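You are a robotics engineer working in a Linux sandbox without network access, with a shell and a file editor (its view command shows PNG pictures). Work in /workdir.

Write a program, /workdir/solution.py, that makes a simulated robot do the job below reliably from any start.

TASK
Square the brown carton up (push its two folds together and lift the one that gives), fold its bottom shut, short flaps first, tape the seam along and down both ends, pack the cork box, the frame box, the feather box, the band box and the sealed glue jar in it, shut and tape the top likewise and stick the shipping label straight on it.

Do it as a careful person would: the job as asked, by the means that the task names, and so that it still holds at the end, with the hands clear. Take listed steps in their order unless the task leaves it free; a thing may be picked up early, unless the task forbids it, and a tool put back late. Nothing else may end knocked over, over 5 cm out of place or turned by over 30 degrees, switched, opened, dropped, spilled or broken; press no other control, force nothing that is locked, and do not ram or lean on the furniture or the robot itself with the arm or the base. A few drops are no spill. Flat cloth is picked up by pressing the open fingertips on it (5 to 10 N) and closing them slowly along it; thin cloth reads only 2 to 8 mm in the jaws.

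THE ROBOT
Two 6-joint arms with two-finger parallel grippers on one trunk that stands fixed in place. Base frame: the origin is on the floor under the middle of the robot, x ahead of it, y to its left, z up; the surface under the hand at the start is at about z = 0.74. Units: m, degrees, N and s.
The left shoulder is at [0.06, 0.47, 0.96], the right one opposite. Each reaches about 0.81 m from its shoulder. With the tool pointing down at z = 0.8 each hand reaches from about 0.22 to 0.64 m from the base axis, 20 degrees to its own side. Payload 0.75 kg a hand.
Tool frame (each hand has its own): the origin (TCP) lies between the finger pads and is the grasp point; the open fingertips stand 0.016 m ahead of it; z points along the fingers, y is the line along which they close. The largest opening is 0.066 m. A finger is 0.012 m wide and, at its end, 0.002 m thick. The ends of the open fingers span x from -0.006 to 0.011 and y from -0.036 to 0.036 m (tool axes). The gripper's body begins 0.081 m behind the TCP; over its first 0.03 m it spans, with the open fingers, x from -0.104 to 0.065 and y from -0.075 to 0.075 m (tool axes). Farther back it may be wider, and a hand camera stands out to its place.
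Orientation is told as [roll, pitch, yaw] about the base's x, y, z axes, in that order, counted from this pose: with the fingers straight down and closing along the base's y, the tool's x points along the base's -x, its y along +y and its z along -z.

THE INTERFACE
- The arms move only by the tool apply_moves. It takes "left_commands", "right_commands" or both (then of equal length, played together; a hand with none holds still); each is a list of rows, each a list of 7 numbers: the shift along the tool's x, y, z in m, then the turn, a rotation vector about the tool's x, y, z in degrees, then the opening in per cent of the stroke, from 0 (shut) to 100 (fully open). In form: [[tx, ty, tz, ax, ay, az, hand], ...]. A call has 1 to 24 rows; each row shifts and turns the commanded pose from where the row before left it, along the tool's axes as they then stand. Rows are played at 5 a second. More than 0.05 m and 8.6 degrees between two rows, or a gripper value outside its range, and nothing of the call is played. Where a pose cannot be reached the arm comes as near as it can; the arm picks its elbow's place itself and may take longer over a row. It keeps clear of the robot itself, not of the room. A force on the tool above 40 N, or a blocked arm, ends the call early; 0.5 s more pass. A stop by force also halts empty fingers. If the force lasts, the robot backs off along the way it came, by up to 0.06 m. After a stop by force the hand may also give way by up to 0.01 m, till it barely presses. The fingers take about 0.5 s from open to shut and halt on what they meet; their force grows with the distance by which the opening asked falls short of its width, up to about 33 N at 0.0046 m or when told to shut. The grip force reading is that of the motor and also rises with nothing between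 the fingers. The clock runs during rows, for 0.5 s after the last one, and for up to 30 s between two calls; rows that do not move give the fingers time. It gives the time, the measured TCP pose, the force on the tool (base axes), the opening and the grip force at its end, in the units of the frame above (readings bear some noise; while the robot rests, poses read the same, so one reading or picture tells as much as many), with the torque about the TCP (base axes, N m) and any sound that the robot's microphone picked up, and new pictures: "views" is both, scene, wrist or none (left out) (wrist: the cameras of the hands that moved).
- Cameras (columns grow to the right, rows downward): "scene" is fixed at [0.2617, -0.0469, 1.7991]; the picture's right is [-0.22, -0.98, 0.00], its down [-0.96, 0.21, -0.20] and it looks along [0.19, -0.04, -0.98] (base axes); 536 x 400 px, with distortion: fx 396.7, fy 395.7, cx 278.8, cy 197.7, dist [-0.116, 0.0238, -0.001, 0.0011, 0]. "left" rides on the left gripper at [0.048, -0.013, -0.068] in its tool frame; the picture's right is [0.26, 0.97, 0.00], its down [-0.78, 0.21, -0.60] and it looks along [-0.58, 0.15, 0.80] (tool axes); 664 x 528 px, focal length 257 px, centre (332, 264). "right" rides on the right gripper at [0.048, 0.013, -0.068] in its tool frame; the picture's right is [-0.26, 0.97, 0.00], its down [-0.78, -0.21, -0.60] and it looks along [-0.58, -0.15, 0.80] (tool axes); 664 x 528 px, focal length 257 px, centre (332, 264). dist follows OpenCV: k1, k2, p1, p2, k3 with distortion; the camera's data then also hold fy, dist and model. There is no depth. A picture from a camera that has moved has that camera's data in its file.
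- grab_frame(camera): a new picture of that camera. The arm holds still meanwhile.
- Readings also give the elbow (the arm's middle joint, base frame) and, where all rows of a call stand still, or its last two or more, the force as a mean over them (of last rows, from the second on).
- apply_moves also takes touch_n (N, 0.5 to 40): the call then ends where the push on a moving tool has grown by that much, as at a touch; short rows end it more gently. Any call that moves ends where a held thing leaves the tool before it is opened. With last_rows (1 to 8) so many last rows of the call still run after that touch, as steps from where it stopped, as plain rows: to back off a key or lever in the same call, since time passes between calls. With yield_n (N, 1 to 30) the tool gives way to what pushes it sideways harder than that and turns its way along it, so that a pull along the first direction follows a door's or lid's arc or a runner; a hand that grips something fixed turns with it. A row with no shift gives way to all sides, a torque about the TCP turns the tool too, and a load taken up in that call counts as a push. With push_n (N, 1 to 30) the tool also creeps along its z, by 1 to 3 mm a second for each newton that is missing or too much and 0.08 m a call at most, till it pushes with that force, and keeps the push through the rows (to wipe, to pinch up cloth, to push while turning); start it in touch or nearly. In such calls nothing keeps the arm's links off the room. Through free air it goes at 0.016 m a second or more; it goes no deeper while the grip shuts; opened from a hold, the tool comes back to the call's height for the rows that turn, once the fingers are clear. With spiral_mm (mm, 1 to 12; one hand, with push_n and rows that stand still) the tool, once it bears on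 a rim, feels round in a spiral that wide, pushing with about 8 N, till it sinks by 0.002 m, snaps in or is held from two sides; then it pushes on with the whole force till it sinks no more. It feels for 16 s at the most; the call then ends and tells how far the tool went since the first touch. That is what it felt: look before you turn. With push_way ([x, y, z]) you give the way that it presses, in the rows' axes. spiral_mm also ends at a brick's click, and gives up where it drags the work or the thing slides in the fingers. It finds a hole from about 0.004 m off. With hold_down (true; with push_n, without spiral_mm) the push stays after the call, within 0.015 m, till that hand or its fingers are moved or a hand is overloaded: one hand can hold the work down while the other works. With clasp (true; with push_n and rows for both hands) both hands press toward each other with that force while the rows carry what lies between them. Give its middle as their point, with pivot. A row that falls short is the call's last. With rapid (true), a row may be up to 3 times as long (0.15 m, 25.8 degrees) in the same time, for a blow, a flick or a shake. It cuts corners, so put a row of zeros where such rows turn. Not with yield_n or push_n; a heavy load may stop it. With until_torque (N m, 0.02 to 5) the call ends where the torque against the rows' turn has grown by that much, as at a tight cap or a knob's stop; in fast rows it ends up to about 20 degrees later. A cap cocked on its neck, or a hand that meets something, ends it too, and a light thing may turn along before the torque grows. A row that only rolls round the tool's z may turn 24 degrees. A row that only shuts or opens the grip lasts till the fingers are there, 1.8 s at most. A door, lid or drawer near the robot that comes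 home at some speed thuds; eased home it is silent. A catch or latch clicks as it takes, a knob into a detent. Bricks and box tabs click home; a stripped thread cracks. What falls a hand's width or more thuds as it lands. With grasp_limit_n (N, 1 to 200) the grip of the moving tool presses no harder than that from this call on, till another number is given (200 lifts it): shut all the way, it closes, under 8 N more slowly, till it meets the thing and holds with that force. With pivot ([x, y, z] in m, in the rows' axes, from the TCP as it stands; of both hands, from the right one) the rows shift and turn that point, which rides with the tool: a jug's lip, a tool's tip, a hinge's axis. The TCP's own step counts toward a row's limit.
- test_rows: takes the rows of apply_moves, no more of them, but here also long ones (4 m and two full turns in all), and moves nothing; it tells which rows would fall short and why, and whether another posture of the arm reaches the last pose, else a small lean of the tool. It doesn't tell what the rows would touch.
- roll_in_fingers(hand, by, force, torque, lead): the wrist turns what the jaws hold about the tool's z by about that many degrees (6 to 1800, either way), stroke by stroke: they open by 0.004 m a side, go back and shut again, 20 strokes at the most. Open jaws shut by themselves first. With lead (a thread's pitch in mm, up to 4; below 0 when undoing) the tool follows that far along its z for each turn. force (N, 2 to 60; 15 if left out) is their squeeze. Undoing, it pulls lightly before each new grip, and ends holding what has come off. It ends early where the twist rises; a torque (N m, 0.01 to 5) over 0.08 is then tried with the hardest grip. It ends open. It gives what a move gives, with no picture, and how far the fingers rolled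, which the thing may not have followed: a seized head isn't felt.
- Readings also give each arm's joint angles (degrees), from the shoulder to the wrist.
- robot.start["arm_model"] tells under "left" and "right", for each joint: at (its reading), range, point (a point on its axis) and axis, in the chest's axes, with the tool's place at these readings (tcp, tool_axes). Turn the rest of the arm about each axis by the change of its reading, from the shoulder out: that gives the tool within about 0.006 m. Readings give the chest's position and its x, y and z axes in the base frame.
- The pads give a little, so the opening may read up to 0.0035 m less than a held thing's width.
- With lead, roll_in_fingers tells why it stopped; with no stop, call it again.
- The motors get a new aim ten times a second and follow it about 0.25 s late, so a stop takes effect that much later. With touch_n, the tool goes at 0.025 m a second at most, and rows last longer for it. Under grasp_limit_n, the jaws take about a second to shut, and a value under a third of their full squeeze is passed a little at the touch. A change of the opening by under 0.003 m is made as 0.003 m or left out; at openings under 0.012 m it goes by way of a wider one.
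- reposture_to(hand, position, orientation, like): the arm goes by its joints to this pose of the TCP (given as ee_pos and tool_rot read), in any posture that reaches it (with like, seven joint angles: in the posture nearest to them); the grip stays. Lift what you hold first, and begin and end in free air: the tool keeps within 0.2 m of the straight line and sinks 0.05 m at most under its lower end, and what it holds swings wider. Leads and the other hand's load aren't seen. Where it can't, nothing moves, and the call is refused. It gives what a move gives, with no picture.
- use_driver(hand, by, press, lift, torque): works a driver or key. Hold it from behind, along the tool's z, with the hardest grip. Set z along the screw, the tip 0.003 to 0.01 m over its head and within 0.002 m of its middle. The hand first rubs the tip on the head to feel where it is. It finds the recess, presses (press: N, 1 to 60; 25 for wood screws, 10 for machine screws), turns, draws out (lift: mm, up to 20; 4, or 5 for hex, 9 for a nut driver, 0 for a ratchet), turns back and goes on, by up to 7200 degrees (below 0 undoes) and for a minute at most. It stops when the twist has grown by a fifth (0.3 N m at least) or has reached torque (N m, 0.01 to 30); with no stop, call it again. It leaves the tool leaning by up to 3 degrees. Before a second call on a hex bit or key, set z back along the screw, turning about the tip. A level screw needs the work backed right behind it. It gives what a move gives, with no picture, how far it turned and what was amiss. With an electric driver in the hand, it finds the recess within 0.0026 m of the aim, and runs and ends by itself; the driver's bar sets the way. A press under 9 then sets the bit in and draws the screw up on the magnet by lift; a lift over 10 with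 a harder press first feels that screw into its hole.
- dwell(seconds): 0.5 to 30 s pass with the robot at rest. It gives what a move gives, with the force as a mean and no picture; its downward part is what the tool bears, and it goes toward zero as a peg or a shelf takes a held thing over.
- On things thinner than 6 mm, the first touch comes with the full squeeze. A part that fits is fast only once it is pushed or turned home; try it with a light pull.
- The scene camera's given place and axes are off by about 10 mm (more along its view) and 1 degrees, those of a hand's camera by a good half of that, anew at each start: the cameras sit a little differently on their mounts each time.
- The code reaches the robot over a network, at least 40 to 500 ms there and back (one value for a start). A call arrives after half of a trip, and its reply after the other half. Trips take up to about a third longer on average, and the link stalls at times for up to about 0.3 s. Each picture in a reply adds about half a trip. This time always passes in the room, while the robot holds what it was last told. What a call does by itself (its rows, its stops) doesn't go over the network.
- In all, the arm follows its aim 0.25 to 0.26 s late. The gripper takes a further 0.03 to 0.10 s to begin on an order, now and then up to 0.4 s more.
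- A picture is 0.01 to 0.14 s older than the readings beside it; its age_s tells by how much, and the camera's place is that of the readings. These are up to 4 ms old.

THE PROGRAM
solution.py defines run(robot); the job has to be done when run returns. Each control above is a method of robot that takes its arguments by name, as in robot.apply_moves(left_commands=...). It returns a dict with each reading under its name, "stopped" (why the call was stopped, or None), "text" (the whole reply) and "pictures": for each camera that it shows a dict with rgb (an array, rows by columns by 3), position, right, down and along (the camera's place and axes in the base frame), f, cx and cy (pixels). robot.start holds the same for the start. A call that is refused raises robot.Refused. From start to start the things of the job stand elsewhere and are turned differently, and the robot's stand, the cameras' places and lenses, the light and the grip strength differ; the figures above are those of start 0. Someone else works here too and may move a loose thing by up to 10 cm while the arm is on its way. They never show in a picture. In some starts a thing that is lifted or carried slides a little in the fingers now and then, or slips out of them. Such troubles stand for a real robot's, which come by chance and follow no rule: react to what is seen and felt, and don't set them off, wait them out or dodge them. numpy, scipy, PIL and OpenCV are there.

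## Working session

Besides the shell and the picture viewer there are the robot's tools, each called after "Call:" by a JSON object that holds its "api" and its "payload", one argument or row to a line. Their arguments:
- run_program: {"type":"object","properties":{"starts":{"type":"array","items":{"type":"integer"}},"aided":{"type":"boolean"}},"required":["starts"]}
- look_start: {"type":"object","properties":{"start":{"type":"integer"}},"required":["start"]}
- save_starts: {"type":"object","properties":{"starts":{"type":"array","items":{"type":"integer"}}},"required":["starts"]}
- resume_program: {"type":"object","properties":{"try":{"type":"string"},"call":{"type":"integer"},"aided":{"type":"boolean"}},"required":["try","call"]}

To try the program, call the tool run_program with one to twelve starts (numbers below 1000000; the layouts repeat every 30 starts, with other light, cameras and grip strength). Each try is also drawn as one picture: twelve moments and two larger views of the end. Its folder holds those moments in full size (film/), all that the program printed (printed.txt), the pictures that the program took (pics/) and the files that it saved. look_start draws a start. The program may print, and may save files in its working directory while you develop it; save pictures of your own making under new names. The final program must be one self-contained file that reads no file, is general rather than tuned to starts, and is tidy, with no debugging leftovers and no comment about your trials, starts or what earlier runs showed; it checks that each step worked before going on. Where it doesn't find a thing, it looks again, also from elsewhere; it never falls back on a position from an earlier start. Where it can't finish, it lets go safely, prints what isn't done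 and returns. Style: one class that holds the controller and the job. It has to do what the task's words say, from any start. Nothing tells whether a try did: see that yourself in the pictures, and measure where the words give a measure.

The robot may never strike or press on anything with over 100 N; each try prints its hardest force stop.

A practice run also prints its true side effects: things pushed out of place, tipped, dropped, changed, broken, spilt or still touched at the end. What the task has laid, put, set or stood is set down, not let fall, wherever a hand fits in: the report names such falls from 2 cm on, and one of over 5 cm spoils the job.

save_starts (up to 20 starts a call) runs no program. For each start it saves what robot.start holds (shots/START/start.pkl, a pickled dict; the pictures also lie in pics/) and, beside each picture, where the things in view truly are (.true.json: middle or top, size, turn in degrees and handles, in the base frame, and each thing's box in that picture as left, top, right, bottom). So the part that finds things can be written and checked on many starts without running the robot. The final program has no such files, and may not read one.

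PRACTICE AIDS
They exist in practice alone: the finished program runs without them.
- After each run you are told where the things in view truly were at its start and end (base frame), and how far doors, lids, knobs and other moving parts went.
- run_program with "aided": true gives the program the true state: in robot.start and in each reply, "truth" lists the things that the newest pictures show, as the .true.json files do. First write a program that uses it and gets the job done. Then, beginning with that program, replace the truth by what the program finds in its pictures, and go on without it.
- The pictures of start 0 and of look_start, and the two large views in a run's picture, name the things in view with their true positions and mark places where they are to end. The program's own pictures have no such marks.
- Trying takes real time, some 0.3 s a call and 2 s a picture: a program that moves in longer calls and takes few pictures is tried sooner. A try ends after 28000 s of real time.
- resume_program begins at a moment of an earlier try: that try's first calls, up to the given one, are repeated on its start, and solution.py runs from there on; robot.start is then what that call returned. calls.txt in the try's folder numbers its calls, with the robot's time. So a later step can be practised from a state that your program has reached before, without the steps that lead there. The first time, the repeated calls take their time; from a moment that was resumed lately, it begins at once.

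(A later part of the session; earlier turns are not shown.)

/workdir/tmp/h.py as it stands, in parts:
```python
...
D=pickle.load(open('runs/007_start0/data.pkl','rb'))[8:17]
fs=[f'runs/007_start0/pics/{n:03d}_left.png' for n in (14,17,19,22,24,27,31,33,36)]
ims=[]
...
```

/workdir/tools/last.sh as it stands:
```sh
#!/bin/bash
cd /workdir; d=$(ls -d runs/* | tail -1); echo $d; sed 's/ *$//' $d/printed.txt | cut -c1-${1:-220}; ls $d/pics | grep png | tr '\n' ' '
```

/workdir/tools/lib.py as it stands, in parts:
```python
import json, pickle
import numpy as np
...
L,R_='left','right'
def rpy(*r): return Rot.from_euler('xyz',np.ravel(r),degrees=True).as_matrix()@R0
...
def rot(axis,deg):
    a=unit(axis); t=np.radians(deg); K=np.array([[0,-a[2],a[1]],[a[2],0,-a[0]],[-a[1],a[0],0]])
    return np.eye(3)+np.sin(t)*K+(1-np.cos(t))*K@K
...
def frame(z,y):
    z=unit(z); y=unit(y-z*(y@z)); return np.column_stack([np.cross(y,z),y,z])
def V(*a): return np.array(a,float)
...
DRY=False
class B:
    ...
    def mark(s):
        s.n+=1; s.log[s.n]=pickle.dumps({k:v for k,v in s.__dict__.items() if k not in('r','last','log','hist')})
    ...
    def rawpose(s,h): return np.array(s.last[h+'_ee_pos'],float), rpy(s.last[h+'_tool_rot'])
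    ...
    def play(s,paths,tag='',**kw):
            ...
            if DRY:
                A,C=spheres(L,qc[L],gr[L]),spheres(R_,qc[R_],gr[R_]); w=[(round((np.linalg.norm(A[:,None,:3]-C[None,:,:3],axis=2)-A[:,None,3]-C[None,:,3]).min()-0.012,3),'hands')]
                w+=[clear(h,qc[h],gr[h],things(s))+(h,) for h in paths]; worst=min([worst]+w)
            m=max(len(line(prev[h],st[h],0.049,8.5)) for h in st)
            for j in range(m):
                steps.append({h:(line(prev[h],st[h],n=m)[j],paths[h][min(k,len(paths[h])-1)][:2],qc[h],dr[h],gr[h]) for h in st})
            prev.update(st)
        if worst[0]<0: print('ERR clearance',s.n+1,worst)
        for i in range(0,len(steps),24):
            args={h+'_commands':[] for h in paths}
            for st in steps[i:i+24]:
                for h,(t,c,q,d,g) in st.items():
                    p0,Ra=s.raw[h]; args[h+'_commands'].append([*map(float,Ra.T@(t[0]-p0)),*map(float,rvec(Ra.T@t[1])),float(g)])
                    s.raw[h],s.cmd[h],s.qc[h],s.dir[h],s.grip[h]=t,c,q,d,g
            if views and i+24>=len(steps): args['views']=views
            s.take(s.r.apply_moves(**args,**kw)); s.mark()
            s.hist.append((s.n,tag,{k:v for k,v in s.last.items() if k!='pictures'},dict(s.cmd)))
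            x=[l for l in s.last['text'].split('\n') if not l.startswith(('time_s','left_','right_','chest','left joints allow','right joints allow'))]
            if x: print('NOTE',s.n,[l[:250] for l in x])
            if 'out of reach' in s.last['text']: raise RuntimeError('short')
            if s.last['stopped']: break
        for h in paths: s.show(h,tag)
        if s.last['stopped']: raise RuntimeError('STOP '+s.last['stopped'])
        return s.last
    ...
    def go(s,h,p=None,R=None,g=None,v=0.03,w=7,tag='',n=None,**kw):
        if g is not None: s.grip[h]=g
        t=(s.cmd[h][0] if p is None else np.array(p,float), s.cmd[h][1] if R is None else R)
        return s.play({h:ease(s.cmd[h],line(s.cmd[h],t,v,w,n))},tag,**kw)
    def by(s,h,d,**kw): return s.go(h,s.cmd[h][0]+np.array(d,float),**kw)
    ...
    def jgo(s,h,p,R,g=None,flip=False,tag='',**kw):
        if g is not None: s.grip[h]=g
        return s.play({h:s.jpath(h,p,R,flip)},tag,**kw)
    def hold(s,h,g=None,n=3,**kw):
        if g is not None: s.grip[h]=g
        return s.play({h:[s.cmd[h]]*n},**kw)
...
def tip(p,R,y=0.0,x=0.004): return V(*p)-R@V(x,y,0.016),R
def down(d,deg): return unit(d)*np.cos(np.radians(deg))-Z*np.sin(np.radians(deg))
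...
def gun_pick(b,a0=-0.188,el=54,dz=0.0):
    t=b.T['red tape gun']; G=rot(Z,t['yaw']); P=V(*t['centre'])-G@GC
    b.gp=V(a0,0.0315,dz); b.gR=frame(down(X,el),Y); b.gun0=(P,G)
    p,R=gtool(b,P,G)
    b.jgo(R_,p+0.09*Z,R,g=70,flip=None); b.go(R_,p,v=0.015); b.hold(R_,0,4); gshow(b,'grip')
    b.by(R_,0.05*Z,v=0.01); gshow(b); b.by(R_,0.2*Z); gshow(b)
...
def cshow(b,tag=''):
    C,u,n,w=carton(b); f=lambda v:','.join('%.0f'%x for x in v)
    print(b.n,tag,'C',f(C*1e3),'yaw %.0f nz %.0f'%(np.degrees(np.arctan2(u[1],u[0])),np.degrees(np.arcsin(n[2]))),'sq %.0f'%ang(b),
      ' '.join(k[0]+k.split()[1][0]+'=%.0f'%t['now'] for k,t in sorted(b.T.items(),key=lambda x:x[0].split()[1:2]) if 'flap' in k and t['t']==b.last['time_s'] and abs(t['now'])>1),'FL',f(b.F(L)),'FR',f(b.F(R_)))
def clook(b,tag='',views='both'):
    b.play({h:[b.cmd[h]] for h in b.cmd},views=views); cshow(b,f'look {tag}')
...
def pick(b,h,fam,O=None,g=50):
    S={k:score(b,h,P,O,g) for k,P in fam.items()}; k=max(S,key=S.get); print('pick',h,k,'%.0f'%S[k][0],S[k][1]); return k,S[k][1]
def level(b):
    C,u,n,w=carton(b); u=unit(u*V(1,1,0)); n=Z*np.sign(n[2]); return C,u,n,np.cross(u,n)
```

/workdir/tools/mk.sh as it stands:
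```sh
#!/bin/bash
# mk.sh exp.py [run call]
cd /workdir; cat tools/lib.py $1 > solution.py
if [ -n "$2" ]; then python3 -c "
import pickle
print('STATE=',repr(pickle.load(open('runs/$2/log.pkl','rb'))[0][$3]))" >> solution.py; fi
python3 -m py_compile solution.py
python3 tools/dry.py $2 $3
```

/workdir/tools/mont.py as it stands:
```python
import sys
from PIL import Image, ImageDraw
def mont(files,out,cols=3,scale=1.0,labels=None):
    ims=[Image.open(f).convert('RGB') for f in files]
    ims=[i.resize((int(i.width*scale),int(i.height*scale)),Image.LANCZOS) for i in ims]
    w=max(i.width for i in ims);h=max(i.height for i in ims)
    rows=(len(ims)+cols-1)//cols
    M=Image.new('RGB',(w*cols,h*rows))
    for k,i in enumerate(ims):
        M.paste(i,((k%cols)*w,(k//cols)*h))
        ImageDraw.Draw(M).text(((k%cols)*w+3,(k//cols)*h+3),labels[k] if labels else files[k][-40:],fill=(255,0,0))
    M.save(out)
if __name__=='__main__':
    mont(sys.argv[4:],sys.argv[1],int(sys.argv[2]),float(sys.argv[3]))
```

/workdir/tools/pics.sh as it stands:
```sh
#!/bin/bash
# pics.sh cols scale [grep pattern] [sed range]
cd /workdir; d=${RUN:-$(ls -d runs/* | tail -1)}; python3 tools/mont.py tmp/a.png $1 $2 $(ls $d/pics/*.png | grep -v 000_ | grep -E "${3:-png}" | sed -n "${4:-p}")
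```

Call:
{"api": "resume_program", "payload": {
  "try": "033_start0",
  "call": 136,
  "aided": true
}}

```text
start 0: the program ran to its end; ended at 364 s after 27 calls; force stops 0; side effects: none; picture: runs/034_start0/film.png
truly, at the start (base frame, m): brown carton middle [0.39, -0.174, 0.742], turned -68.0 degrees; cork box middle [0.325, 0.031, 0.753], turned 174.0 degrees; brown carton inside top [0.348, -0.191, 0.818], turned -68.0 degrees; frame box middle [0.448, 0.032, 0.76], turned 171.0 degrees; feather box middle [0.336, 0.216, 0.755], turned 150.0 degrees; band box middle [0.481, 0.24, 0.754], turned 179.0 degrees; sealed glue jar middle [0.467, 0.149, 0.759], turned -27.0 degrees; shipping label middle [0.568, 0.125, 0.815], turned -110.0 degrees; brown carton left bottom flap middle [0.3, -0.178, 0.748], turned to 0.0 degrees (shut 90.0, open 0.0); brown carton left wall middle [0.378, -0.146, 0.748], turned to 2.0 degrees (shut 90.0, open 0.0); brown carton front bottom flap middle [0.307, -0.208, 0.742], turned to 0.0 degrees (shut 90.0, open 0.0); brown carton left top flap middle [0.457, -0.115, 0.748], turned to 0.0 degrees (shut 90.0, open 0.0); brown carton front top flap middle [0.472, -0.141, 0.742], turned to 0.0 degrees (shut 90.0, open 0.0); brown carton back bottom flap middle [0.363, -0.347, 0.751], turned to 0.0 degrees (shut 90.0, open 0.0); brown carton back wall middle [0.446, -0.313, 0.751], turned to 178.0 degrees (shut 90.0, open 0.0); label feeder middle [0.593, 0.116, 0.777], turned -110.0 degrees
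truly, at the end (base frame, m): brown carton middle [0.31, -0.091, 0.866], turned -86.0 degrees; cork box middle [0.315, 0.128, 0.753], turned 159.0 degrees; brown carton inside top [0.387, -0.086, 0.911], turned -86.0 degrees; frame box middle [0.393, 0.291, 0.76], turned 172.0 degrees; feather box middle [0.336, 0.216, 0.755], turned 150.0 degrees; band box middle [0.481, 0.24, 0.754], turned 179.0 degrees; shipping label middle [0.568, 0.125, 0.815], turned -110.0 degrees; brown carton left bottom flap middle [0.382, -0.014, 0.93], turned to 63.3 degrees (shut 90.0, open 0.0); brown carton right bottom flap middle [0.392, -0.157, 0.927], turned to 68.8 degrees (shut 90.0, open 0.0); brown carton left wall middle [0.38, 0.02, 0.866], turned to 90.0 degrees (shut 90.0, open 0.0); brown carton right wall middle [0.394, -0.193, 0.866], turned to 90.0 degrees (shut 90.0, open 0.0); brown carton back bottom flap middle [0.464, -0.081, 0.955], turned to -0.9 degrees (shut 90.0, open 0.0); brown carton front bottom flap middle [0.309, -0.091, 0.955], turned to -1.5 degrees (shut 90.0, open 0.0); brown carton back wall middle [0.464, -0.081, 0.866], turned to 90.0 degrees (shut 90.0, open 0.0); brown carton left top flap middle [0.38, 0.021, 0.782], turned to -0.7 degrees (shut 90.0, open 0.0); brown carton right top flap middle [0.394, -0.193, 0.782], turned to 0.4 degrees (shut 90.0, open 0.0)
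truly, parts that move: brown carton left bottom flap turns from 90 (shut) to 0 (open) degrees: 0 at the start, -9.6 to 115.1 on the way, 63.3 at the end; brown carton left wall turns from 90 (shut) to 0 (open) degrees: 2 at the start, 2 to 116.2 on the way, 90 at the end; brown carton front bottom flap turns from 90 (shut) to 0 (open) degrees: 0 at the start, -2 to 0 on the way, -1.5 at the end; brown carton left top flap turns from 90 (shut) to 0 (open) degrees: 0 at the start, -0.7 to 0 on the way, -0.7 at the end; brown carton front top flap turns from 90 (shut) to 0 (open) degrees: 0 at the start, 0 to 1 on the way, 1 at the end; brown carton back bottom flap turns from 90 (shut) to 0 (open) degrees: 0 at the start, -2.4 to 0.7 on the way, -0.9 at the end; brown carton back wall turns from 90 (shut) to 0 (open) degrees: 178 at the start, 63.8 to 178 on the way, 90 at the end; brown carton right bottom flap turns from 90 (shut) to 0 (open) degrees: 1.4 at the start, -4.4 to 127.6 on the way, 68.8 at the end
```

```bash
cd /workdir && tools/last.sh; tools/pics.sh 3 0.8 scene
```

```text
runs/034_start0
142 look 30 C 391,-96,868 yaw -87 nz -90 sq 88 lb=24 bb=-1 rb=24 FL -6,11,2 FR -6,-7,2
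143  C 391,-96,868 yaw -87 nz -90 sq 88 lb=9 bb=-1 rb=9 FL 6,-7,1 FR 7,3,-2
144  C 391,-96,868 yaw -87 nz -90 sq 88 lb=9 bb=-1 rb=9 FL 6,-6,-0 FR 6,4,-1
146 look 60 C 392,-96,868 yaw -87 nz -90 sq 88 lb=52 bb=-1 rb=53 bt=1 FL -7,10,1 FR -2,-7,4
147  C 390,-96,868 yaw -87 nz -90 sq 87 lb=25 bb=-1 rb=26 FL 7,-6,0 FR 7,3,-2
148  C 390,-96,868 yaw -87 nz -90 sq 87 lb=25 bb=-1 rb=26 FL 7,-6,0 FR 7,3,-2
150 look 90 C 393,-95,868 yaw -87 nz -90 sq 87 lb=82 fb=-1 bb=-2 rb=88 bt=1 FL 3,-1,6 FR 1,-2,6
151  C 391,-94,868 yaw -87 nz -90 sq 87 lb=42 fb=-1 bb=-2 rb=46 FL 8,-7,0 FR 7,4,-1
152  C 391,-94,868 yaw -87 nz -90 sq 87 lb=42 fb=-1 bb=-2 rb=46 FL 6,-6,0 FR 7,2,-1
155 look 110 C 393,-95,868 yaw -87 nz -90 sq 88 lb=100 fb=-2 bb=-2 rb=94 FL 4,-3,6 FR 1,-2,16
156  C 392,-95,868 yaw -87 nz -90 sq 88 lb=53 fb=-2 bb=-1 rb=52 FL 7,-6,-0 FR 6,3,-1
157  C 392,-95,868 yaw -87 nz -90 sq 88 lb=53 fb=-2 bb=-1 rb=52 FL 7,-6,0 FR 7,3,-1
160 look 125 C 392,-89,868 yaw -86 nz -90 sq 90 lb=115 fb=-2 bb=-1 rb=128 FL -6,7,3 FR -5,-3,5
161  C 392,-89,868 yaw -86 nz -90 sq 90 lb=63 fb=-2 rb=69 FL 7,-6,-0 FR 7,3,-1
162  C 392,-89,868 yaw -86 nz -90 sq 90 lb=63 fb=-2 rb=69 FL 6,-6,-1 FR 5,3,-1
163 look  C 392,-89,868 yaw -86 nz -90 sq 90 lb=63 fb=-2 rb=69 FL 6,-6,-0 FR 7,2,-1

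186_scene.png 190_scene.png 194_scene.png 199_scene.png 204_scene.png 207_left.png 207_right.png 207_scene.png 
```

View /workdir/tmp/a.png

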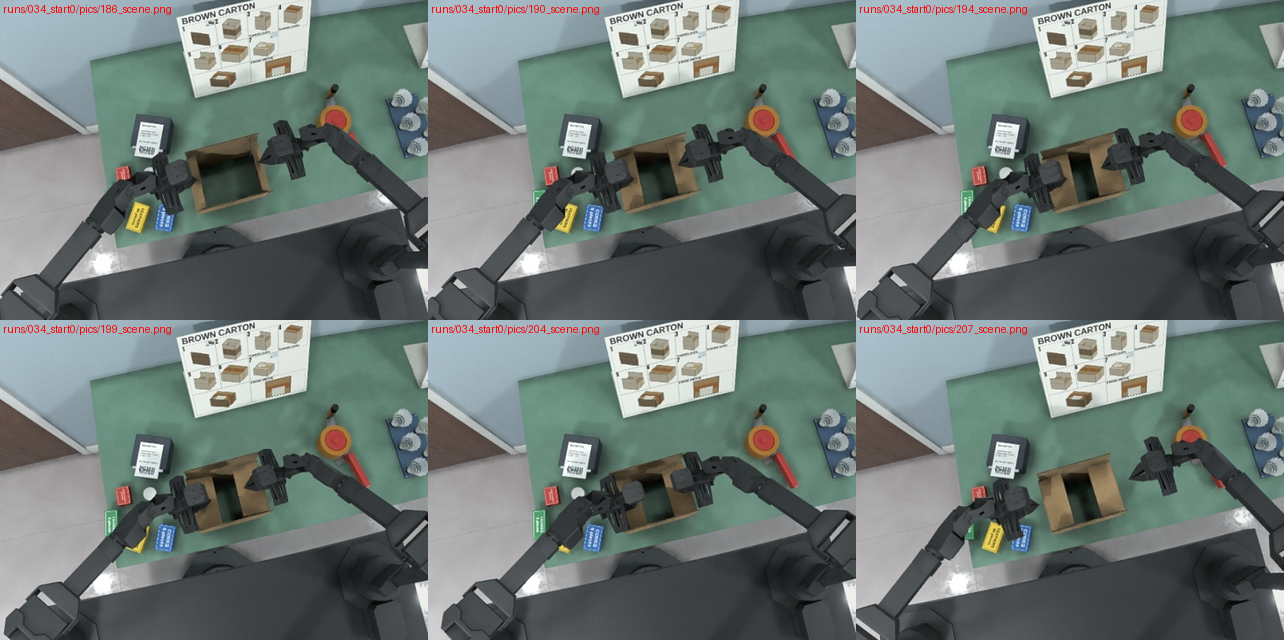

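```bash
cd /workdir
cat > exp/e24.py <<'E'
def main(b):
    b.verbose=False
    C,u,n,w=level(b); D={L:u,R_:-u}
    for h in (R_,L):
        C,u,n,w=level(b); d=D[h]; H=C-0.1067*d+0.047*Z
        fam={(e,s):[tip(H+0.022*d+z*Z,frame(down(w,e),s*u)) for z in (0.06,-0.035)] for e in (60,75,90) for s in (1,-1)}
        k,fl=pick(b,h,fam); P=fam[k]
        b.by(h,0.05*Z); b.jgo(h,*P[0],g=100,flip=fl); b.go(h,*P[1],v=0.008); clook(b)
        for g in (70,50,35,25):
            b.go(h,P[1][0]-0.022*d+d*(0.033*g/100-0.003),g=g,n=3); cshow(b,'g%d %.1f'%(g,b.last[h+'_grip_width']*1e3))
        clook(b); b.hold(h,60,2); b.go(h,*P[0]); b.by(h,-0.1*d); clook(b)
E
V=1 tools/mk.sh exp/e24.py 034_start0 163 | grep -E "ERR|pick"
```

```text
DRY pick right (60, 1) 49 False
DRY pick left (60, 1) 18 False
```

```bash
cd /workdir && sed -i 's/(0.06,-0.035)/(0.06,-0.03)/; s/for e in (60,75,90) for s in (1,-1)/for e in (80,) for s in (1,)/; s/H+0.022\*d+z\*Z/H+0.022*d+0.02*w+z*Z/' exp/e24.py; V=1 tools/mk.sh exp/e24.py 034_start0 163 | grep -E "ERR|pick"; python3 -c "
import sys; sys.path.insert(0,'tools')
from lib import *
print(frame(down(X,80),-Y))"
```

```text
DRY pick right (80, 1) 34 False
DRY pick left (80, 1) -99 False
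DRY ERR RuntimeError('no ik left [ 0.3994 -0.0036  0.9904] []') [164, 323, 146, 139]
[[ 0.9848 -0.      0.1736]
 [ 0.     -1.      0.    ]
 [ 0.1736  0.     -0.9848]]
```

```bash
cd /workdir && cat > exp/e24.py <<'E'
def main(b):
    b.verbose=False
    C,u,n,w=level(b); D={L:u,R_:-u}
    for h in (R_,L):
        C,u,n,w=level(b); d=D[h]; H=C-0.1067*d+0.047*Z; R=frame(down(w,80),-u)
        P=[tip(H+0.022*d+0.005*w+z*Z,rot(np.cross(d,Z),a)@R) for z,a in ((0.07,20),(0.0,5),(-0.03,0))]
        b.by(h,0.05*Z); b.jgo(h,*P[0],g=100); b.go(h,*P[1],v=0.008); b.go(h,*P[2],v=0.008); clook(b)
        for g in (70,50,35,25):
            b.go(h,P[2][0]-0.022*d+d*(0.033*g/100-0.003),g=g,n=3); cshow(b,'g%d %.1f'%(g,b.last[h+'_grip_width']*1e3))
        clook(b); b.hold(h,60,2); b.go(h,*P[1]); b.go(h,*P[0]); b.by(h,-0.1*d); clook(b)
E
tools/mk.sh exp/e24.py 034_start0 163
```

```text
(no output)
```

Call:
{"api": "resume_program", "payload": {
  "try": "034_start0",
  "call": 163,
  "aided": true
}}

```text
start 0: the program ran to its end; ended at 379 s after 8 calls; force stops 0; side effects: order carton right is still touched; order carton right bottom is still touched; picture: runs/035_start0/film.png
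truly, at the start (base frame, m): brown carton middle [0.39, -0.174, 0.742], turned -68.0 degrees; cork box middle [0.325, 0.031, 0.753], turned 174.0 degrees; brown carton inside top [0.348, -0.191, 0.818], turned -68.0 degrees; frame box middle [0.448, 0.032, 0.76], turned 171.0 degrees; feather box middle [0.336, 0.216, 0.755], turned 150.0 degrees; band box middle [0.481, 0.24, 0.754], turned 179.0 degrees; sealed glue jar middle [0.467, 0.149, 0.759], turned -27.0 degrees; shipping label middle [0.568, 0.125, 0.815], turned -110.0 degrees; brown carton left bottom flap middle [0.3, -0.178, 0.748], turned to 0.0 degrees (shut 90.0, open 0.0); brown carton left wall middle [0.378, -0.146, 0.748], turned to 2.0 degrees (shut 90.0, open 0.0); brown carton front bottom flap middle [0.307, -0.208, 0.742], turned to 0.0 degrees (shut 90.0, open 0.0); brown carton left top flap middle [0.457, -0.115, 0.748], turned to 0.0 degrees (shut 90.0, open 0.0); brown carton front top flap middle [0.472, -0.141, 0.742], turned to 0.0 degrees (shut 90.0, open 0.0); brown carton back bottom flap middle [0.363, -0.347, 0.751], turned to 0.0 degrees (shut 90.0, open 0.0); brown carton back wall middle [0.446, -0.313, 0.751], turned to 178.0 degrees (shut 90.0, open 0.0); label feeder middle [0.593, 0.116, 0.777], turned -110.0 degrees
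truly, at the end (base frame, m): brown carton middle [0.3, -0.098, 0.866], turned -81.0 degrees; cork box middle [0.315, 0.128, 0.753], turned 159.0 degrees; brown carton inside top [0.376, -0.086, 0.911], turned -81.0 degrees; frame box middle [0.393, 0.291, 0.76], turned 172.0 degrees; feather box middle [0.336, 0.216, 0.755], turned 150.0 degrees; band box middle [0.481, 0.24, 0.754], turned 179.0 degrees; shipping label middle [0.568, 0.125, 0.815], turned -110.0 degrees; brown carton right bottom flap middle [0.391, -0.174, 0.881], turned to 146.4 degrees (shut 90.0, open 0.0); brown carton right wall middle [0.393, -0.195, 0.866], turned to 86.5 degrees (shut 90.0, open 0.0); brown carton left bottom flap middle [0.363, -0.018, 0.931], turned to 63.0 degrees (shut 90.0, open 0.0); brown carton back wall middle [0.453, -0.082, 0.866], turned to 93.5 degrees (shut 90.0, open 0.0); brown carton left wall middle [0.36, 0.016, 0.866], turned to 86.5 degrees (shut 90.0, open 0.0); brown carton back bottom flap middle [0.453, -0.082, 0.955], turned to -0.9 degrees (shut 90.0, open 0.0); brown carton front bottom flap middle [0.299, -0.098, 0.955], turned to -1.5 degrees (shut 90.0, open 0.0); brown carton back top flap middle [0.453, -0.082, 0.778], turned to 0.3 degrees (shut 90.0, open 0.0); brown carton left top flap middle [0.36, 0.016, 0.782], turned to -0.7 degrees (shut 90.0, open 0.0)
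truly, parts that move: brown carton left bottom flap turns from 90 (shut) to 0 (open) degrees: 0 at the start, -1.4 to 115.1 on the way, 63 at the end; brown carton left wall turns from 90 (shut) to 0 (open) degrees: 2 at the start, 2 to 90 on the way, 86.5 at the end; brown carton front bottom flap turns from 90 (shut) to 0 (open) degrees: 0 at the start, -2 to 0 on the way, -1.5 at the end; brown carton left top flap turns from 90 (shut) to 0 (open) degrees: 0 at the start, -0.7 to 0 on the way, -0.7 at the end; brown carton front top flap turns from 90 (shut) to 0 (open) degrees: 0 at the start, 0 to 1.2 on the way, 1.2 at the end; brown carton back bottom flap turns from 90 (shut) to 0 (open) degrees: 0 at the start, -2.4 to 0 on the way, -0.9 at the end; brown carton back wall turns from 90 (shut) to 0 (open) degrees: 178 at the start, 90 to 178 on the way, 93.5 at the end; brown carton right bottom flap turns from 90 (shut) to 0 (open) degrees: -1.5 at the start, -1.5 to 146.4 on the way, 146.4 at the end
```

```bash
cd /workdir && tools/last.sh; tools/pics.sh 6 0.45 
```

```text
runs/035_start0
168 look  C 392,-88,868 yaw -86 nz -90 sq 89 lb=63 fb=-2 rb=119 ft=1 FL 6,-7,-0 FR -4,-7,1
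169 g70 46.8 C 387,-90,869 yaw -84 nz -90 sq 87 lb=63 fb=-2 rb=124 ft=1 FL 6,-6,-0 FR 2,4,-1
170 g50 33.5 C 383,-91,868 yaw -82 nz -90 sq 86 lb=63 fb=-2 rb=135 ft=1 FL 5,-6,0 FR 5,8,1
NOTE 171 ['stopped in row 3 (right hand): the held thing left the tool; the commanded pose is now the measured one']
ERR RuntimeError('STOP stopped in row 3 (right hand): the held thing left the tool; the commanded pose is now the measured one') [164, 324, 134, 125]

212_left.png 212_right.png 212_scene.png 217_left.png 217_right.png 217_scene.png 
```

```bash
cd /workdir && python3 - <<'E'
s=open('tools/lib.py').read()
s=s.replace("""        for i in range(0,len(steps),24):
""","""        i=0
        while i<len(steps):
""").replace("""            if s.last['stopped']: break
""","""            if 'held thing' in (s.last['stopped'] or ''):
                i+=int(re.search(r'row (\\d+)',s.last['text']).group(1))-1; s.raw.update({h:s.rawpose(h) for h in paths}); s.n-=1; s.mark(); continue
            if s.last['stopped']: break
            i+=24
""").replace("import json, pickle","import json, pickle, re")
open('tools/lib.py','w').write(s)
E
tools/mk.sh exp/e24.py 034_start0 163; tools/pics.sh 3 0.8
```

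```text
(no output)
```

View /workdir/tmp/a.png

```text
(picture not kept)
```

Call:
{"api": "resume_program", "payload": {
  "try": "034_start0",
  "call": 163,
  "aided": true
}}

```text
start 0: the program ran to its end; ended at 417 s after 34 calls; force stops 0; side effects: none; picture: runs/036_start0/film.png
truly, at the start (base frame, m): brown carton middle [0.39, -0.174, 0.742], turned -68.0 degrees; cork box middle [0.325, 0.031, 0.753], turned 174.0 degrees; brown carton inside top [0.348, -0.191, 0.818], turned -68.0 degrees; frame box middle [0.448, 0.032, 0.76], turned 171.0 degrees; feather box middle [0.336, 0.216, 0.755], turned 150.0 degrees; band box middle [0.481, 0.24, 0.754], turned 179.0 degrees; sealed glue jar middle [0.467, 0.149, 0.759], turned -27.0 degrees; shipping label middle [0.568, 0.125, 0.815], turned -110.0 degrees; brown carton left bottom flap middle [0.3, -0.178, 0.748], turned to 0.0 degrees (shut 90.0, open 0.0); brown carton left wall middle [0.378, -0.146, 0.748], turned to 2.0 degrees (shut 90.0, open 0.0); brown carton front bottom flap middle [0.307, -0.208, 0.742], turned to 0.0 degrees (shut 90.0, open 0.0); brown carton left top flap middle [0.457, -0.115, 0.748], turned to 0.0 degrees (shut 90.0, open 0.0); brown carton front top flap middle [0.472, -0.141, 0.742], turned to 0.0 degrees (shut 90.0, open 0.0); brown carton back bottom flap middle [0.363, -0.347, 0.751], turned to 0.0 degrees (shut 90.0, open 0.0); brown carton back wall middle [0.446, -0.313, 0.751], turned to 178.0 degrees (shut 90.0, open 0.0); label feeder middle [0.593, 0.116, 0.777], turned -110.0 degrees
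truly, at the end (base frame, m): brown carton middle [0.307, -0.105, 0.866], turned -77.0 degrees; cork box middle [0.315, 0.128, 0.753], turned 159.0 degrees; brown carton inside top [0.382, -0.088, 0.911], turned -77.0 degrees; frame box middle [0.393, 0.291, 0.76], turned 172.0 degrees; feather box middle [0.336, 0.216, 0.755], turned 150.0 degrees; band box middle [0.481, 0.24, 0.754], turned 179.0 degrees; sealed glue jar middle [0.467, 0.149, 0.759], turned -27.0 degrees; shipping label middle [0.568, 0.125, 0.815], turned -110.0 degrees; brown carton right bottom flap middle [0.399, -0.158, 0.912], turned to 91.3 degrees (shut 90.0, open 0.0); brown carton right wall middle [0.406, -0.195, 0.866], turned to 87.4 degrees (shut 90.0, open 0.0); brown carton left bottom flap middle [0.366, -0.024, 0.911], turned to 94.0 degrees (shut 90.0, open 0.0); brown carton left wall middle [0.36, 0.013, 0.866], turned to 87.4 degrees (shut 90.0, open 0.0); brown carton front bottom flap middle [0.306, -0.105, 0.955], turned to -1.4 degrees (shut 90.0, open 0.0); brown carton back bottom flap middle [0.459, -0.077, 0.955], turned to -0.9 degrees (shut 90.0, open 0.0); brown carton right top flap middle [0.406, -0.195, 0.782], turned to 0.4 degrees (shut 90.0, open 0.0); brown carton left top flap middle [0.36, 0.014, 0.782], turned to -0.7 degrees (shut 90.0, open 0.0)
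truly, parts that move: brown carton left bottom flap turns from 90 (shut) to 0 (open) degrees: 0 at the start, 0 to 159.6 on the way, 94 at the end; brown carton left wall turns from 90 (shut) to 0 (open) degrees: 2 at the start, 2 to 90 on the way, 87.4 at the end; brown carton front bottom flap turns from 90 (shut) to 0 (open) degrees: 0 at the start, -1.5 to 0 on the way, -1.4 at the end; brown carton left top flap turns from 90 (shut) to 0 (open) degrees: 0 at the start, -0.7 to 0 on the way, -0.7 at the end; brown carton front top flap turns from 90 (shut) to 0 (open) degrees: 0 at the start, 0 to 1.2 on the way, 1.2 at the end; brown carton back bottom flap turns from 90 (shut) to 0 (open) degrees: 0 at the start, -0.9 to 0 on the way, -0.9 at the end; brown carton back wall turns from 90 (shut) to 0 (open) degrees: 178 at the start, 90 to 178 on the way, 92.6 at the end; brown carton right bottom flap turns from 90 (shut) to 0 (open) degrees: 68.8 at the start, 68.8 to 156.4 on the way, 91.3 at the end
```

```bash
cd /workdir && tools/last.sh
```

```text
runs/036_start0
168 look  C 392,-88,868 yaw -86 nz -90 sq 88 lb=63 fb=-2 rb=119 ft=1 FL 6,-6,-1 FR -4,-5,3
169 g70 46.8 C 389,-90,868 yaw -85 nz -90 sq 87 lb=63 fb=-2 rb=124 ft=1 FL 6,-6,-0 FR 4,5,2
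NOTE 170 ['stopped in row 3 (right hand): the held thing left the tool; the commanded pose is now the measured one']
171 g50 32.0 C 384,-91,868 yaw -83 nz -90 sq 86 lb=63 fb=-2 rb=136 ft=1 FL -1,-1,-0 FR 6,6,-1
172 g35 23.0 C 379,-92,868 yaw -81 nz -90 sq 86 lb=63 fb=-2 rb=146 ft=1 FL -1,-1,0 FR 6,7,1
NOTE 173 ['stopped in row 2 (right hand): the held thing left the tool; the commanded pose is now the measured one']
174 g25 16.0 C 378,-91,868 yaw -81 nz -90 sq 86 lb=63 fb=-2 rb=156 ft=1 FL -0,-0,0 FR 6,7,1
175 look  C 378,-91,868 yaw -81 nz -90 sq 86 lb=63 fb=-2 rb=156 FL -1,-2,-0 FR 6,6,2
180 look  C 378,-88,868 yaw -81 nz -90 sq 87 lb=63 fb=-1 rb=105 FL -1,0,-0 FR 8,3,0
185 look  C 378,-88,868 yaw -81 nz -90 sq 87 lb=122 fb=-1 rb=92 FL -6,12,0 FR 7,3,-0
186 g70 44.5 C 379,-92,868 yaw -81 nz -90 sq 87 lb=132 fb=-1 rb=92 FL 8,-12,1 FR 6,4,0
187 g50 31.2 C 380,-91,869 yaw -81 nz -90 sq 87 lb=143 fb=-1 rb=92 FL 8,-14,2 FR 6,2,1
NOTE 188 ['stopped in row 3 (left hand): the held thing left the tool; the commanded pose is now the measured one']
189 g35 22.6 C 383,-87,871 yaw -80 nz -89 sq 87 lb=152 fb=-1 rb=92 FL 7,-12,0 FR 0,-0,-0
NOTE 190 ['stopped in row 2 (left hand): the held thing left the tool; the commanded pose is now the measured one']
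191 g25 15.6 C 388,-88,870 yaw -78 nz -89 sq 87 lb=160 fb=-1 rb=91 FL 7,-12,-0 FR -0,0,-0
192 look  C 388,-88,870 yaw -78 nz -89 sq 87 lb=160 fb=-1 rb=91 FL 8,-11,-1 FR 0,0,0
197 look  C 388,-94,868 yaw -77 nz -90 sq 87 lb=94 fb=-1 rb=91 FL 6,-8,2 FR 0,-0,1

213_left.png 213_right.png 213_scene.png 218_left.png 218_right.png 218_scene.png 225_left.png 225_right.png 225_scene.png 230_left.png 230_right.png 230_scene.png 235_left.png 235_right.png 235_scene.png 242_left.png 242_right.png 242_scene.png 247_left.png 247_right.png 247_scene.png 
```

```bash
cd /workdir; ls tmp; for i in 3 4 5 6 7 8; do echo "== e$i"; head -c 700 exp/e$i.py; done; for r in runs/00[789]* runs/01[0-5]*; do echo $r $(ls $r/pics | grep -c png); done
```

```text
a.png
b.png
c1.png
c2.png
cal.pkl
f1.py
f2.py
f3.py
f4.py
f5.py
h.py
log.pkl
m1.png
m2.png
m3.png
r005.png
r007.png
r008.png
r009.png
r010.png
== e3
def run(robot):
    b=B(robot); b.verbose=False; data=[]
    def keep(h): data.append((h,b.last,b.cmd[h]))
    b.jgo(R_,[0.4,-0.25,1.15],rpy(0,-80,20)); b.jgo(L,[0.4,0.25,1.15],rpy(0,-80,-20))
    for g in (100,70,40,0):
        b.play({h:[(*b.cmd[h],g)]*4 for h in (L,R_)},views='wrist'); keep(L); keep(R_)
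    b.play({h:[(*b.cmd[h],100)]*2 for h in (L,R_)})
    # left looks at right hand
    b.jgo(R_,[0.45,-0.08,0.95],rpy(0,0,0))
    b.jgo(L,*view_pose(L,[0.45,0.17,1.03],[0.45,-0.08,1.03],b.q(L),zmin=0.86))
    for yaw,g in ((0,100),(45,100),(90,100),(90,0),(135,0),(180,0),(-45,0),(-90,0),(-90,100)):
        b.jgo(R_,[0.45,-0.08,0.95],rpy(0,0,yaw),g=g); b.play({L:[b.cmd[L]]*2},views='wrist')== e4
def run(robot):
    b=B(robot); b.verbose=False; data=[]
    for p,r in (([0.45,0.25,0.95],(0,0,0)),([0.45,0.12,0.86],(-40,-10,0)),([0.35,0.35,1.0],(-20,20,0))):
        q0={}
        for h,s in ((L,1),(R_,-1)):
            b.jgo(h,V(*p)*V(1,s,1),rpy(V(*r)*V(s,1,s))); q0[h]=ik(h,*b.cmd[h],b.q(h))
        seq=list(np.arange(0,4,.5))+list(np.arange(4,-1,-.5))+list(np.arange(-1,3,.5))+[3,3,3]+[-3,-3,3,3]
        prev=0
        for a in seq:
            n=int(np.ceil(abs(a-prev)/0.6)) or 1
            b.play({h:[fk(h,q0[h]+x*V(-1,-1,1,1,1,1)) for x in np.linspace(prev,a,n+1)[1:]] for h in q0}); prev=a
            data.append((a,{h:(ik(h,*b.pose(h),b.q(h))-ik(h,*b.cmd[h],b.q(h)),b.q(h),b.F(h),b.l== e5
def main(b):
    c=V(0.476,-0.519,0); a=hd(13); n=hd(103)
    g=c-0.048*a-0.019*n+0.768*Z; R=rpy(0,0,13)
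    b.jgo(R_,g+0.1*Z,R,g=70,views='both'); b.go(R_,g,v=0.015); b.hold(R_,0,4); b.joints()
    for dz in (0.01,0.01,0.02,0.04,0.08):
        b.by(R_,dz*Z,v=0.01); b.joints(); print(b.T['red tape gun'],b.last['right_moment'])
    b.hold(R_,n=10,views='both'); b.joints(); print(b.last['text'][-300:])
    b.go(R_,[0.35,-0.25,0.95],rpy(0,0,60),v=0.02,w=4); b.joints()
    b.jgo(L,*view_pose(L,[0.5,0.1,1.02],[0.47,-0.12,0.92],b.q(L),zmin=0.86),views='both')
== e6
def main(b):
    c,u,n=flat(b)
    fl=c-0.105*u; fr=c+0.256*u; hinge=c+0.105*u
    Rl=frame(down(u,65),n)
    Rr=frame(down(-u,85),-n)
    b.jgo(L,*tip(fl-0.012*u+0.08*Z,Rl),g=100); b.go(L,*tip(fl-0.012*u+0.002*Z,Rl,x=0.009),v=0.015);  b.by(L,0.004*u,v=0.005)
    b.jgo(R_,*tip(fr+0.012*u+0.09*Z,Rr),g=100); b.go(R_,*tip(fr+0.012*u+0.003*Z,Rr),v=0.015)
    look(b)
    for i in range(3):
        b.by(R_,-0.009*u,v=0.004); b.joints()
    for a in (5,15,30,45,60,75,90):
        Rr=frame(down(-u,max(45,85-a)),-n)
        b.go(R_,*tip(hinge+0.133*down(u,-a)+0.002*Z,Rr,x=0),v=0.008); b.joints()
    look(b)
    for a in (90,105,120):
        b.go(R_,*tip(hinge+0.13*down(u,-a),Rr),v=0.008); b.joints()== e7
def main(b):
    b.verbose=False
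    first=True
    for zl,zr,tl,tr in ((0.003,0.009,60,72),(0.001,0.003,60,72),(0.005,0.011,60,72),(0.003,0.007,50,68)):
        c,u,n=flat(b)
        fl=c-0.105*u; fr=c+0.256*u
        Rl=frame(down(u,tl),n); Rr=frame(down(-u,tr),-n)
        b.jgo(L,*tip(fl-0.01*u+0.04*Z,Rl),g=100); b.go(L,*tip(fl-0.008*u+zl*Z,Rl,x=0.0),v=0.01)
        b.jgo(R_,*tip(fr+0.01*u+0.05*Z,Rr),g=100); b.go(R_,*tip(fr+0.008*u+zr*Z,Rr,x=0.0),v=0.01)
        def step(du,dz=0):
            b.play({L:line(b.cmd[L],(b.cmd[L][0]+du*u,Rl),n=3),R_:line(b.cmd[R_],(b.cmd[R_][0]-du*u+dz*Z,Rr),n=3)})
            tp=lambda h:(b.pose(h)[0]+b.pose(h)[1]@V(0,0,0.016))
            print(b.n,'F %.0f == e8
def main(b):
    b.verbose=False
    first=True
    for zl,zr in ((0.002,0.0085),(0.002,0.005),(0.002,0.010)):
        c,u,n=flat(b)
        fl=c-0.105*u; fr=c+0.256*u
        Rl=frame(down(u,55),Z); Rr=frame(down(-u,70),Z)
        if first:
            for h,p,R in ((L,fl,Rl),(R_,fr,Rr)):
                print(ik_all(h,p+0.02*Z,R)[0],ik_all(h,p+0.02*Z,R@rot(Z,180))[0])
        b.jgo(L,*tip(fl-0.01*u+0.04*Z,Rl,y=0.002),g=0); b.go(L,*tip(fl-0.008*u+zl*Z,Rl,y=0.002),v=0.01)
        b.jgo(R_,*tip(fr+0.01*u+0.05*Z,Rr,y=0.002),g=0); b.go(R_,*tip(fr+0.008*u+zr*Z,Rr,y=0.002),v=0.01)
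        def step(dl,du,dz=0):
            b.play({L:line(b.cmd[L],(b.cmd[L][0]+dl*u,Rl),n=3),R_:line(b.cmd[R_],(b.cmdruns/007_start0 22
runs/008_start0 3
runs/009_start0 9
runs/010_start0 3
runs/011_start0 12
runs/012_start0 3
runs/013_start0 6
runs/014_start0 6
runs/015_start0 6
```

```bash
cd /workdir && ls runs/009_start0/pics/*.png runs/01[0-8]*/pics/*.png | tr '\n' ' ' | sed 's/runs\///g; s/_start0\/pics//g'; cat exp/e9.py exp/e10.py
```

```text
009/000_left.png 009/000_right.png 009/000_scene.png 009/001_right.png 009/001_scene.png 009/011_right.png 009/011_scene.png 009/013_left.png 009/013_scene.png 010/000_left.png 010/000_right.png 010/000_scene.png 011/000_left.png 011/000_right.png 011/000_scene.png 011/013_left.png 011/013_right.png 011/013_scene.png 011/030_left.png 011/030_right.png 011/030_scene.png 011/039_left.png 011/039_right.png 011/039_scene.png 012/000_left.png 012/000_right.png 012/000_scene.png 013/000_left.png 013/000_right.png 013/000_scene.png 013/008_left.png 013/008_right.png 013/008_scene.png 014/000_left.png 014/000_right.png 014/000_scene.png 014/007_left.png 014/007_right.png 014/007_scene.png 015/000_left.png 015/000_right.png 015/000_scene.png 015/008_left.png 015/008_right.png 015/008_scene.png 016/000_left.png 016/000_right.png 016/000_scene.png 016/005_right.png 016/012_right.png 016/020_right.png 016/027_right.png 016/033_right.png 017/000_left.png 017/000_right.png 017/000_scene.png 017/001_right.png 017/001_scene.png 017/012_left.png 017/012_right.png 017/012_scene.png 017/020_left.png 017/020_right.png 017/020_scene.png 017/027_left.png 017/027_right.png 017/027_scene.png 017/032_left.png 017/032_right.png 017/032_scene.png 018/000_left.png 018/000_right.png 018/000_scene.png def main(b):
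    b.verbose=False
    c=V(0.476,-0.519,0)+b.shift*V(1,1,0); a=hd(13); n=hd(103)
    G=lambda x,y,z:c+a*x*1e-3+n*y*1e-3+Z*(0.742+z*1e-3)
    out=[]
    for cam,tg,pix in ((G(125,-40,170),G(125,-40,25),(0,-0.45)),(G(110,-140,125),G(125,-40,25),(0,-0.45)),(G(150,70,130),G(130,-35,25),(0,-0.45)),(G(220,-30,150),G(130,-35,25),(0,-0.45)),(G(-20,-130,140),G(10,-30,20),(0,-0.45)),(G(0,-20,330),G(0,-20,20),(0,-0.45))):
        vp=view_pose(R_,cam,tg,b.q(R_),pix=pix,zmin=0.805)
        if vp is None: print('no view',cam); continue
        b.jgo(R_,vp[0]+0.07*Z,vp[1],flip=None); b.go(R_,*vp); b.hold(R_,n=2)
        r=b.pic(R_); p,R=b.pose(R_); out.append((r['pictures'][R_]['rgb'],p,R))
        b.by(R_,0.07*Z)
    print(b.T['red tape gun'])
    pickle.dump(out,open('data.pkl','wb'))
def main(b):
    b.verbose=False
    b.jgo(R_,V(0.35,-0.6,1.05),rpy(0,0,0),views='both')
    gun_pick(b); print(b.q(R_))
    t=-X; G=gun_axes(t,35); P=V(0.53,-0.29,0.755+0.0125)
    b.jgo(R_,*gtool(b,P+0.08*Z,G),flip=None); print(b.q(R_))
    b.jgo(L,*view_pose(L,[0.45,-0.05,0.9],[0.47,-0.29,0.8],b.q(L),zmin=0.81),flip=None); look(b); gshow(b)
    for dz in (0.04,0.02,0.01,0,-0.01,-0.02):
        b.go(R_,*gtool(b,P+dz*Z,G),v=0.01); gshow(b)
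    look(b); print(b.last['text'][-200:],list(b.T))
    for i in range(5):
        b.by(R_,0.025*t,v=0.005); gshow(b); b.joints()
    look(b)
    for i in range(3):
        b.by(R_,0.025*Z,v=0.005); gshow(b); b.joints()
    look(b); print(list(b.T))
```

View /workdir/tmp/b.png

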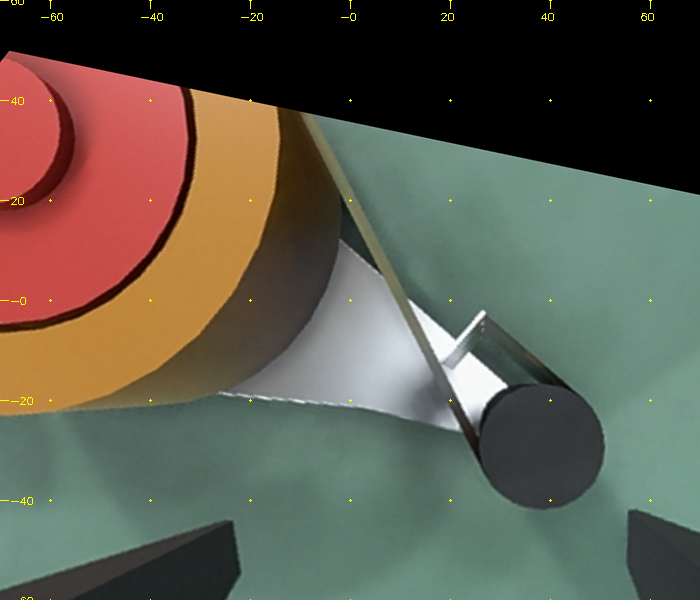

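```bash
cd /workdir && cat > exp/e25.py <<'E'
def main(b):
    b.verbose=False
    b.jgo(L,V(0.3,0.25,1.05),rpy(0,0,-60))
    C,u,n,w=level(b); G=C+0.0767*w+0.11*Z; R=frame(down(-u,65),-w)
    b.jgo(R_,G+0.05*Z,R,g=60); b.go(R_,G,v=0.015); b.hold(R_,0,2); b.by(R_,0.015*Z)
    Q=rot(Z,-180-np.degrees(np.arctan2(u[1],u[0]))); C1=V(0.42,-0.1,C[2]); b.go(R_,C1+0.015*Z+Q@(G-C),Q@R,w=4); b.by(R_,-0.017*Z); b.hold(R_,60,2); b.by(R_,0.05*Z); b.by(R_,-0.1*Y); clook(b,views='scene')
    C,u,n,w=level(b)
    if DRY: C,u,w=C1,-X,-Y
    D={L:w,R_:-w}; Rl=frame(down(rot(Z,45)@w,45),np.cross(Z,rot(Z,45)@w))
    def at(h,a,r=0.05):
        d=D[h]; H=C-0.0767*d+0.0505*Z; e=Z*np.cos(np.radians(a))+d*np.sin(np.radians(a)); o=Z*np.sin(np.radians(a))-d*np.cos(np.radians(a))
        if h==L: return tip(H+r*e+0.003*o+0.03*u,Rl,y=-0.033,x=0.007)
        return tip(H+r*e+0.003*o-0.02*u,frame(down(d,45),np.cross(Z,d)),x=0.007)
    b.jgo(R_,*at(R_,-25),g=0); b.jgo(L,*at(L,-25),g=100)
    b.play({h:[at(h,a) for a in np.arange(-20,96,5)] for h in D}); clook(b)
    b.play({L:[at(L,a) for a in np.arange(90,30,-10)]}); clook(b)
    P=C+0.0525*Z+0.065*u
    b.go(L,*tip(P+0.07*Z-0.03*w,Rl,x=0.009)); b.go(L,*tip(P+0.06*Z-0.012*w,Rl,x=0.009)); b.go(L,*tip(P+0.02*Z-0.005*w,Rl,x=0.009),v=0.01); b.go(L,*tip(P-0.012*Z,Rl,x=0.009),v=0.005); clook(b)
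    b.by(R_,0.05*Z+0.03*w); b.jgo(R_,V(0.35,-0.6,1.05),rpy(0,0,0)); clook(b)
    gun_pick(b)
E
tools/mk.sh exp/e25.py 036_start0 197; tail -3 runs/036_start0/calls.txt | cut -c1-200
```

```text
DRY ERR clearance 225 (np.float64(-0.035), 'red tape gun', 'right')
DRY ERR clearance 226 (np.float64(-0.035), 'red tape gun', 'right')
DRY ERR clearance 227 (np.float64(-0.033), 'red tape gun', 'right')
195 414.0 s apply_moves
196 415.8 s apply_moves
197 416.7 s apply_moves
```

Call:
{"api": "resume_program", "payload": {
  "try": "036_start0",
  "call": 197,
  "aided": true
}}

```text
start 0: the program ran to its end; ended at 485 s after 31 calls; force stops 0; side effects: order carton right bottom is still touched; order gun is still touched; order carton front bottom is still touched; picture: runs/037_start0/film.png
truly, at the start (base frame, m): brown carton middle [0.39, -0.174, 0.742], turned -68.0 degrees; cork box middle [0.325, 0.031, 0.753], turned 174.0 degrees; brown carton inside top [0.348, -0.191, 0.818], turned -68.0 degrees; frame box middle [0.448, 0.032, 0.76], turned 171.0 degrees; feather box middle [0.336, 0.216, 0.755], turned 150.0 degrees; band box middle [0.481, 0.24, 0.754], turned 179.0 degrees; sealed glue jar middle [0.467, 0.149, 0.759], turned -27.0 degrees; shipping label middle [0.568, 0.125, 0.815], turned -110.0 degrees; brown carton left bottom flap middle [0.3, -0.178, 0.748], turned to 0.0 degrees (shut 90.0, open 0.0); brown carton left wall middle [0.378, -0.146, 0.748], turned to 2.0 degrees (shut 90.0, open 0.0); brown carton front bottom flap middle [0.307, -0.208, 0.742], turned to 0.0 degrees (shut 90.0, open 0.0); brown carton left top flap middle [0.457, -0.115, 0.748], turned to 0.0 degrees (shut 90.0, open 0.0);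 brown carton front top flap middle [0.472, -0.141, 0.742], turned to 0.0 degrees (shut 90.0, open 0.0); brown carton back bottom flap middle [0.363, -0.347, 0.751], turned to 0.0 degrees (shut 90.0, open 0.0); brown carton back wall middle [0.446, -0.313, 0.751], turned to 178.0 degrees (shut 90.0, open 0.0); label feeder middle [0.593, 0.116, 0.777], turned -110.0 degrees
truly, at the end (base frame, m): brown carton middle [0.359, 0.018, 0.866], turned -145.0 degrees; cork box middle [0.315, 0.128, 0.753], turned 159.0 degrees; brown carton inside top [0.401, -0.043, 0.914], turned -145.0 degrees; frame box middle [0.393, 0.291, 0.76], turned 172.0 degrees; feather box middle [0.336, 0.216, 0.755], turned 150.0 degrees; band box middle [0.481, 0.24, 0.754], turned 179.0 degrees; sealed glue jar middle [0.467, 0.149, 0.759], turned -27.0 degrees; shipping label middle [0.568, 0.125, 0.815], turned -110.0 degrees; brown carton right bottom flap middle [0.343, -0.085, 0.916], turned to 90.2 degrees (shut 90.0, open 0.0); red tape gun middle [0.475, -0.519, 1.013], turned 14.0 degrees; brown carton right wall middle [0.312, -0.108, 0.869], turned to 87.4 degrees (shut 90.0, open 0.0); brown carton back bottom flap middle [0.438, -0.107, 0.961], turned to 1.5 degrees (shut 90.0, open 0.0); brown carton front bottom flap middle [0.379, -0.011, 0.923], turned to 82.3 degrees (shut 90.0, open 0.0); brown carton back wall middle [0.441, -0.111, 0.872], turned to 92.6 degrees (shut 90.0, open 0.0); brown carton left bottom flap middle [0.454, -0.004, 0.913], turned to 93.7 degrees (shut 90.0, open 0.0); brown carton back top flap middle [0.444, -0.115, 0.784], turned to -1.5 degrees (shut 90.0, open 0.0)
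truly, parts that move: brown carton left bottom flap turns from 90 (shut) to 0 (open) degrees: 0 at the start, 0 to 159.6 on the way, 93.7 at the end; brown carton left wall turns from 90 (shut) to 0 (open) degrees: 2 at the start, 2 to 90 on the way, 89.3 at the end; brown carton front bottom flap turns from 90 (shut) to 0 (open) degrees: 0 at the start, -1.5 to 84.9 on the way, 82.3 at the end; brown carton left top flap turns from 90 (shut) to 0 (open) degrees: 0 at the start, -0.7 to 0 on the way, -0.7 at the end; brown carton front top flap turns from 90 (shut) to 0 (open) degrees: 0 at the start, 0 to 0 on the way, 0 at the end; brown carton back bottom flap turns from 90 (shut) to 0 (open) degrees: 0 at the start, -2.2 to 1.5 on the way, 1.5 at the end; brown carton back wall turns from 90 (shut) to 0 (open) degrees: 178 at the start, 90 to 178 on the way, 92.6 at the end; brown carton right bottom flap turns from 90 (shut) to 0 (open) degrees: 68.8 at the start, 68.8 to 156.4 on the way, 90.2 at the end
```

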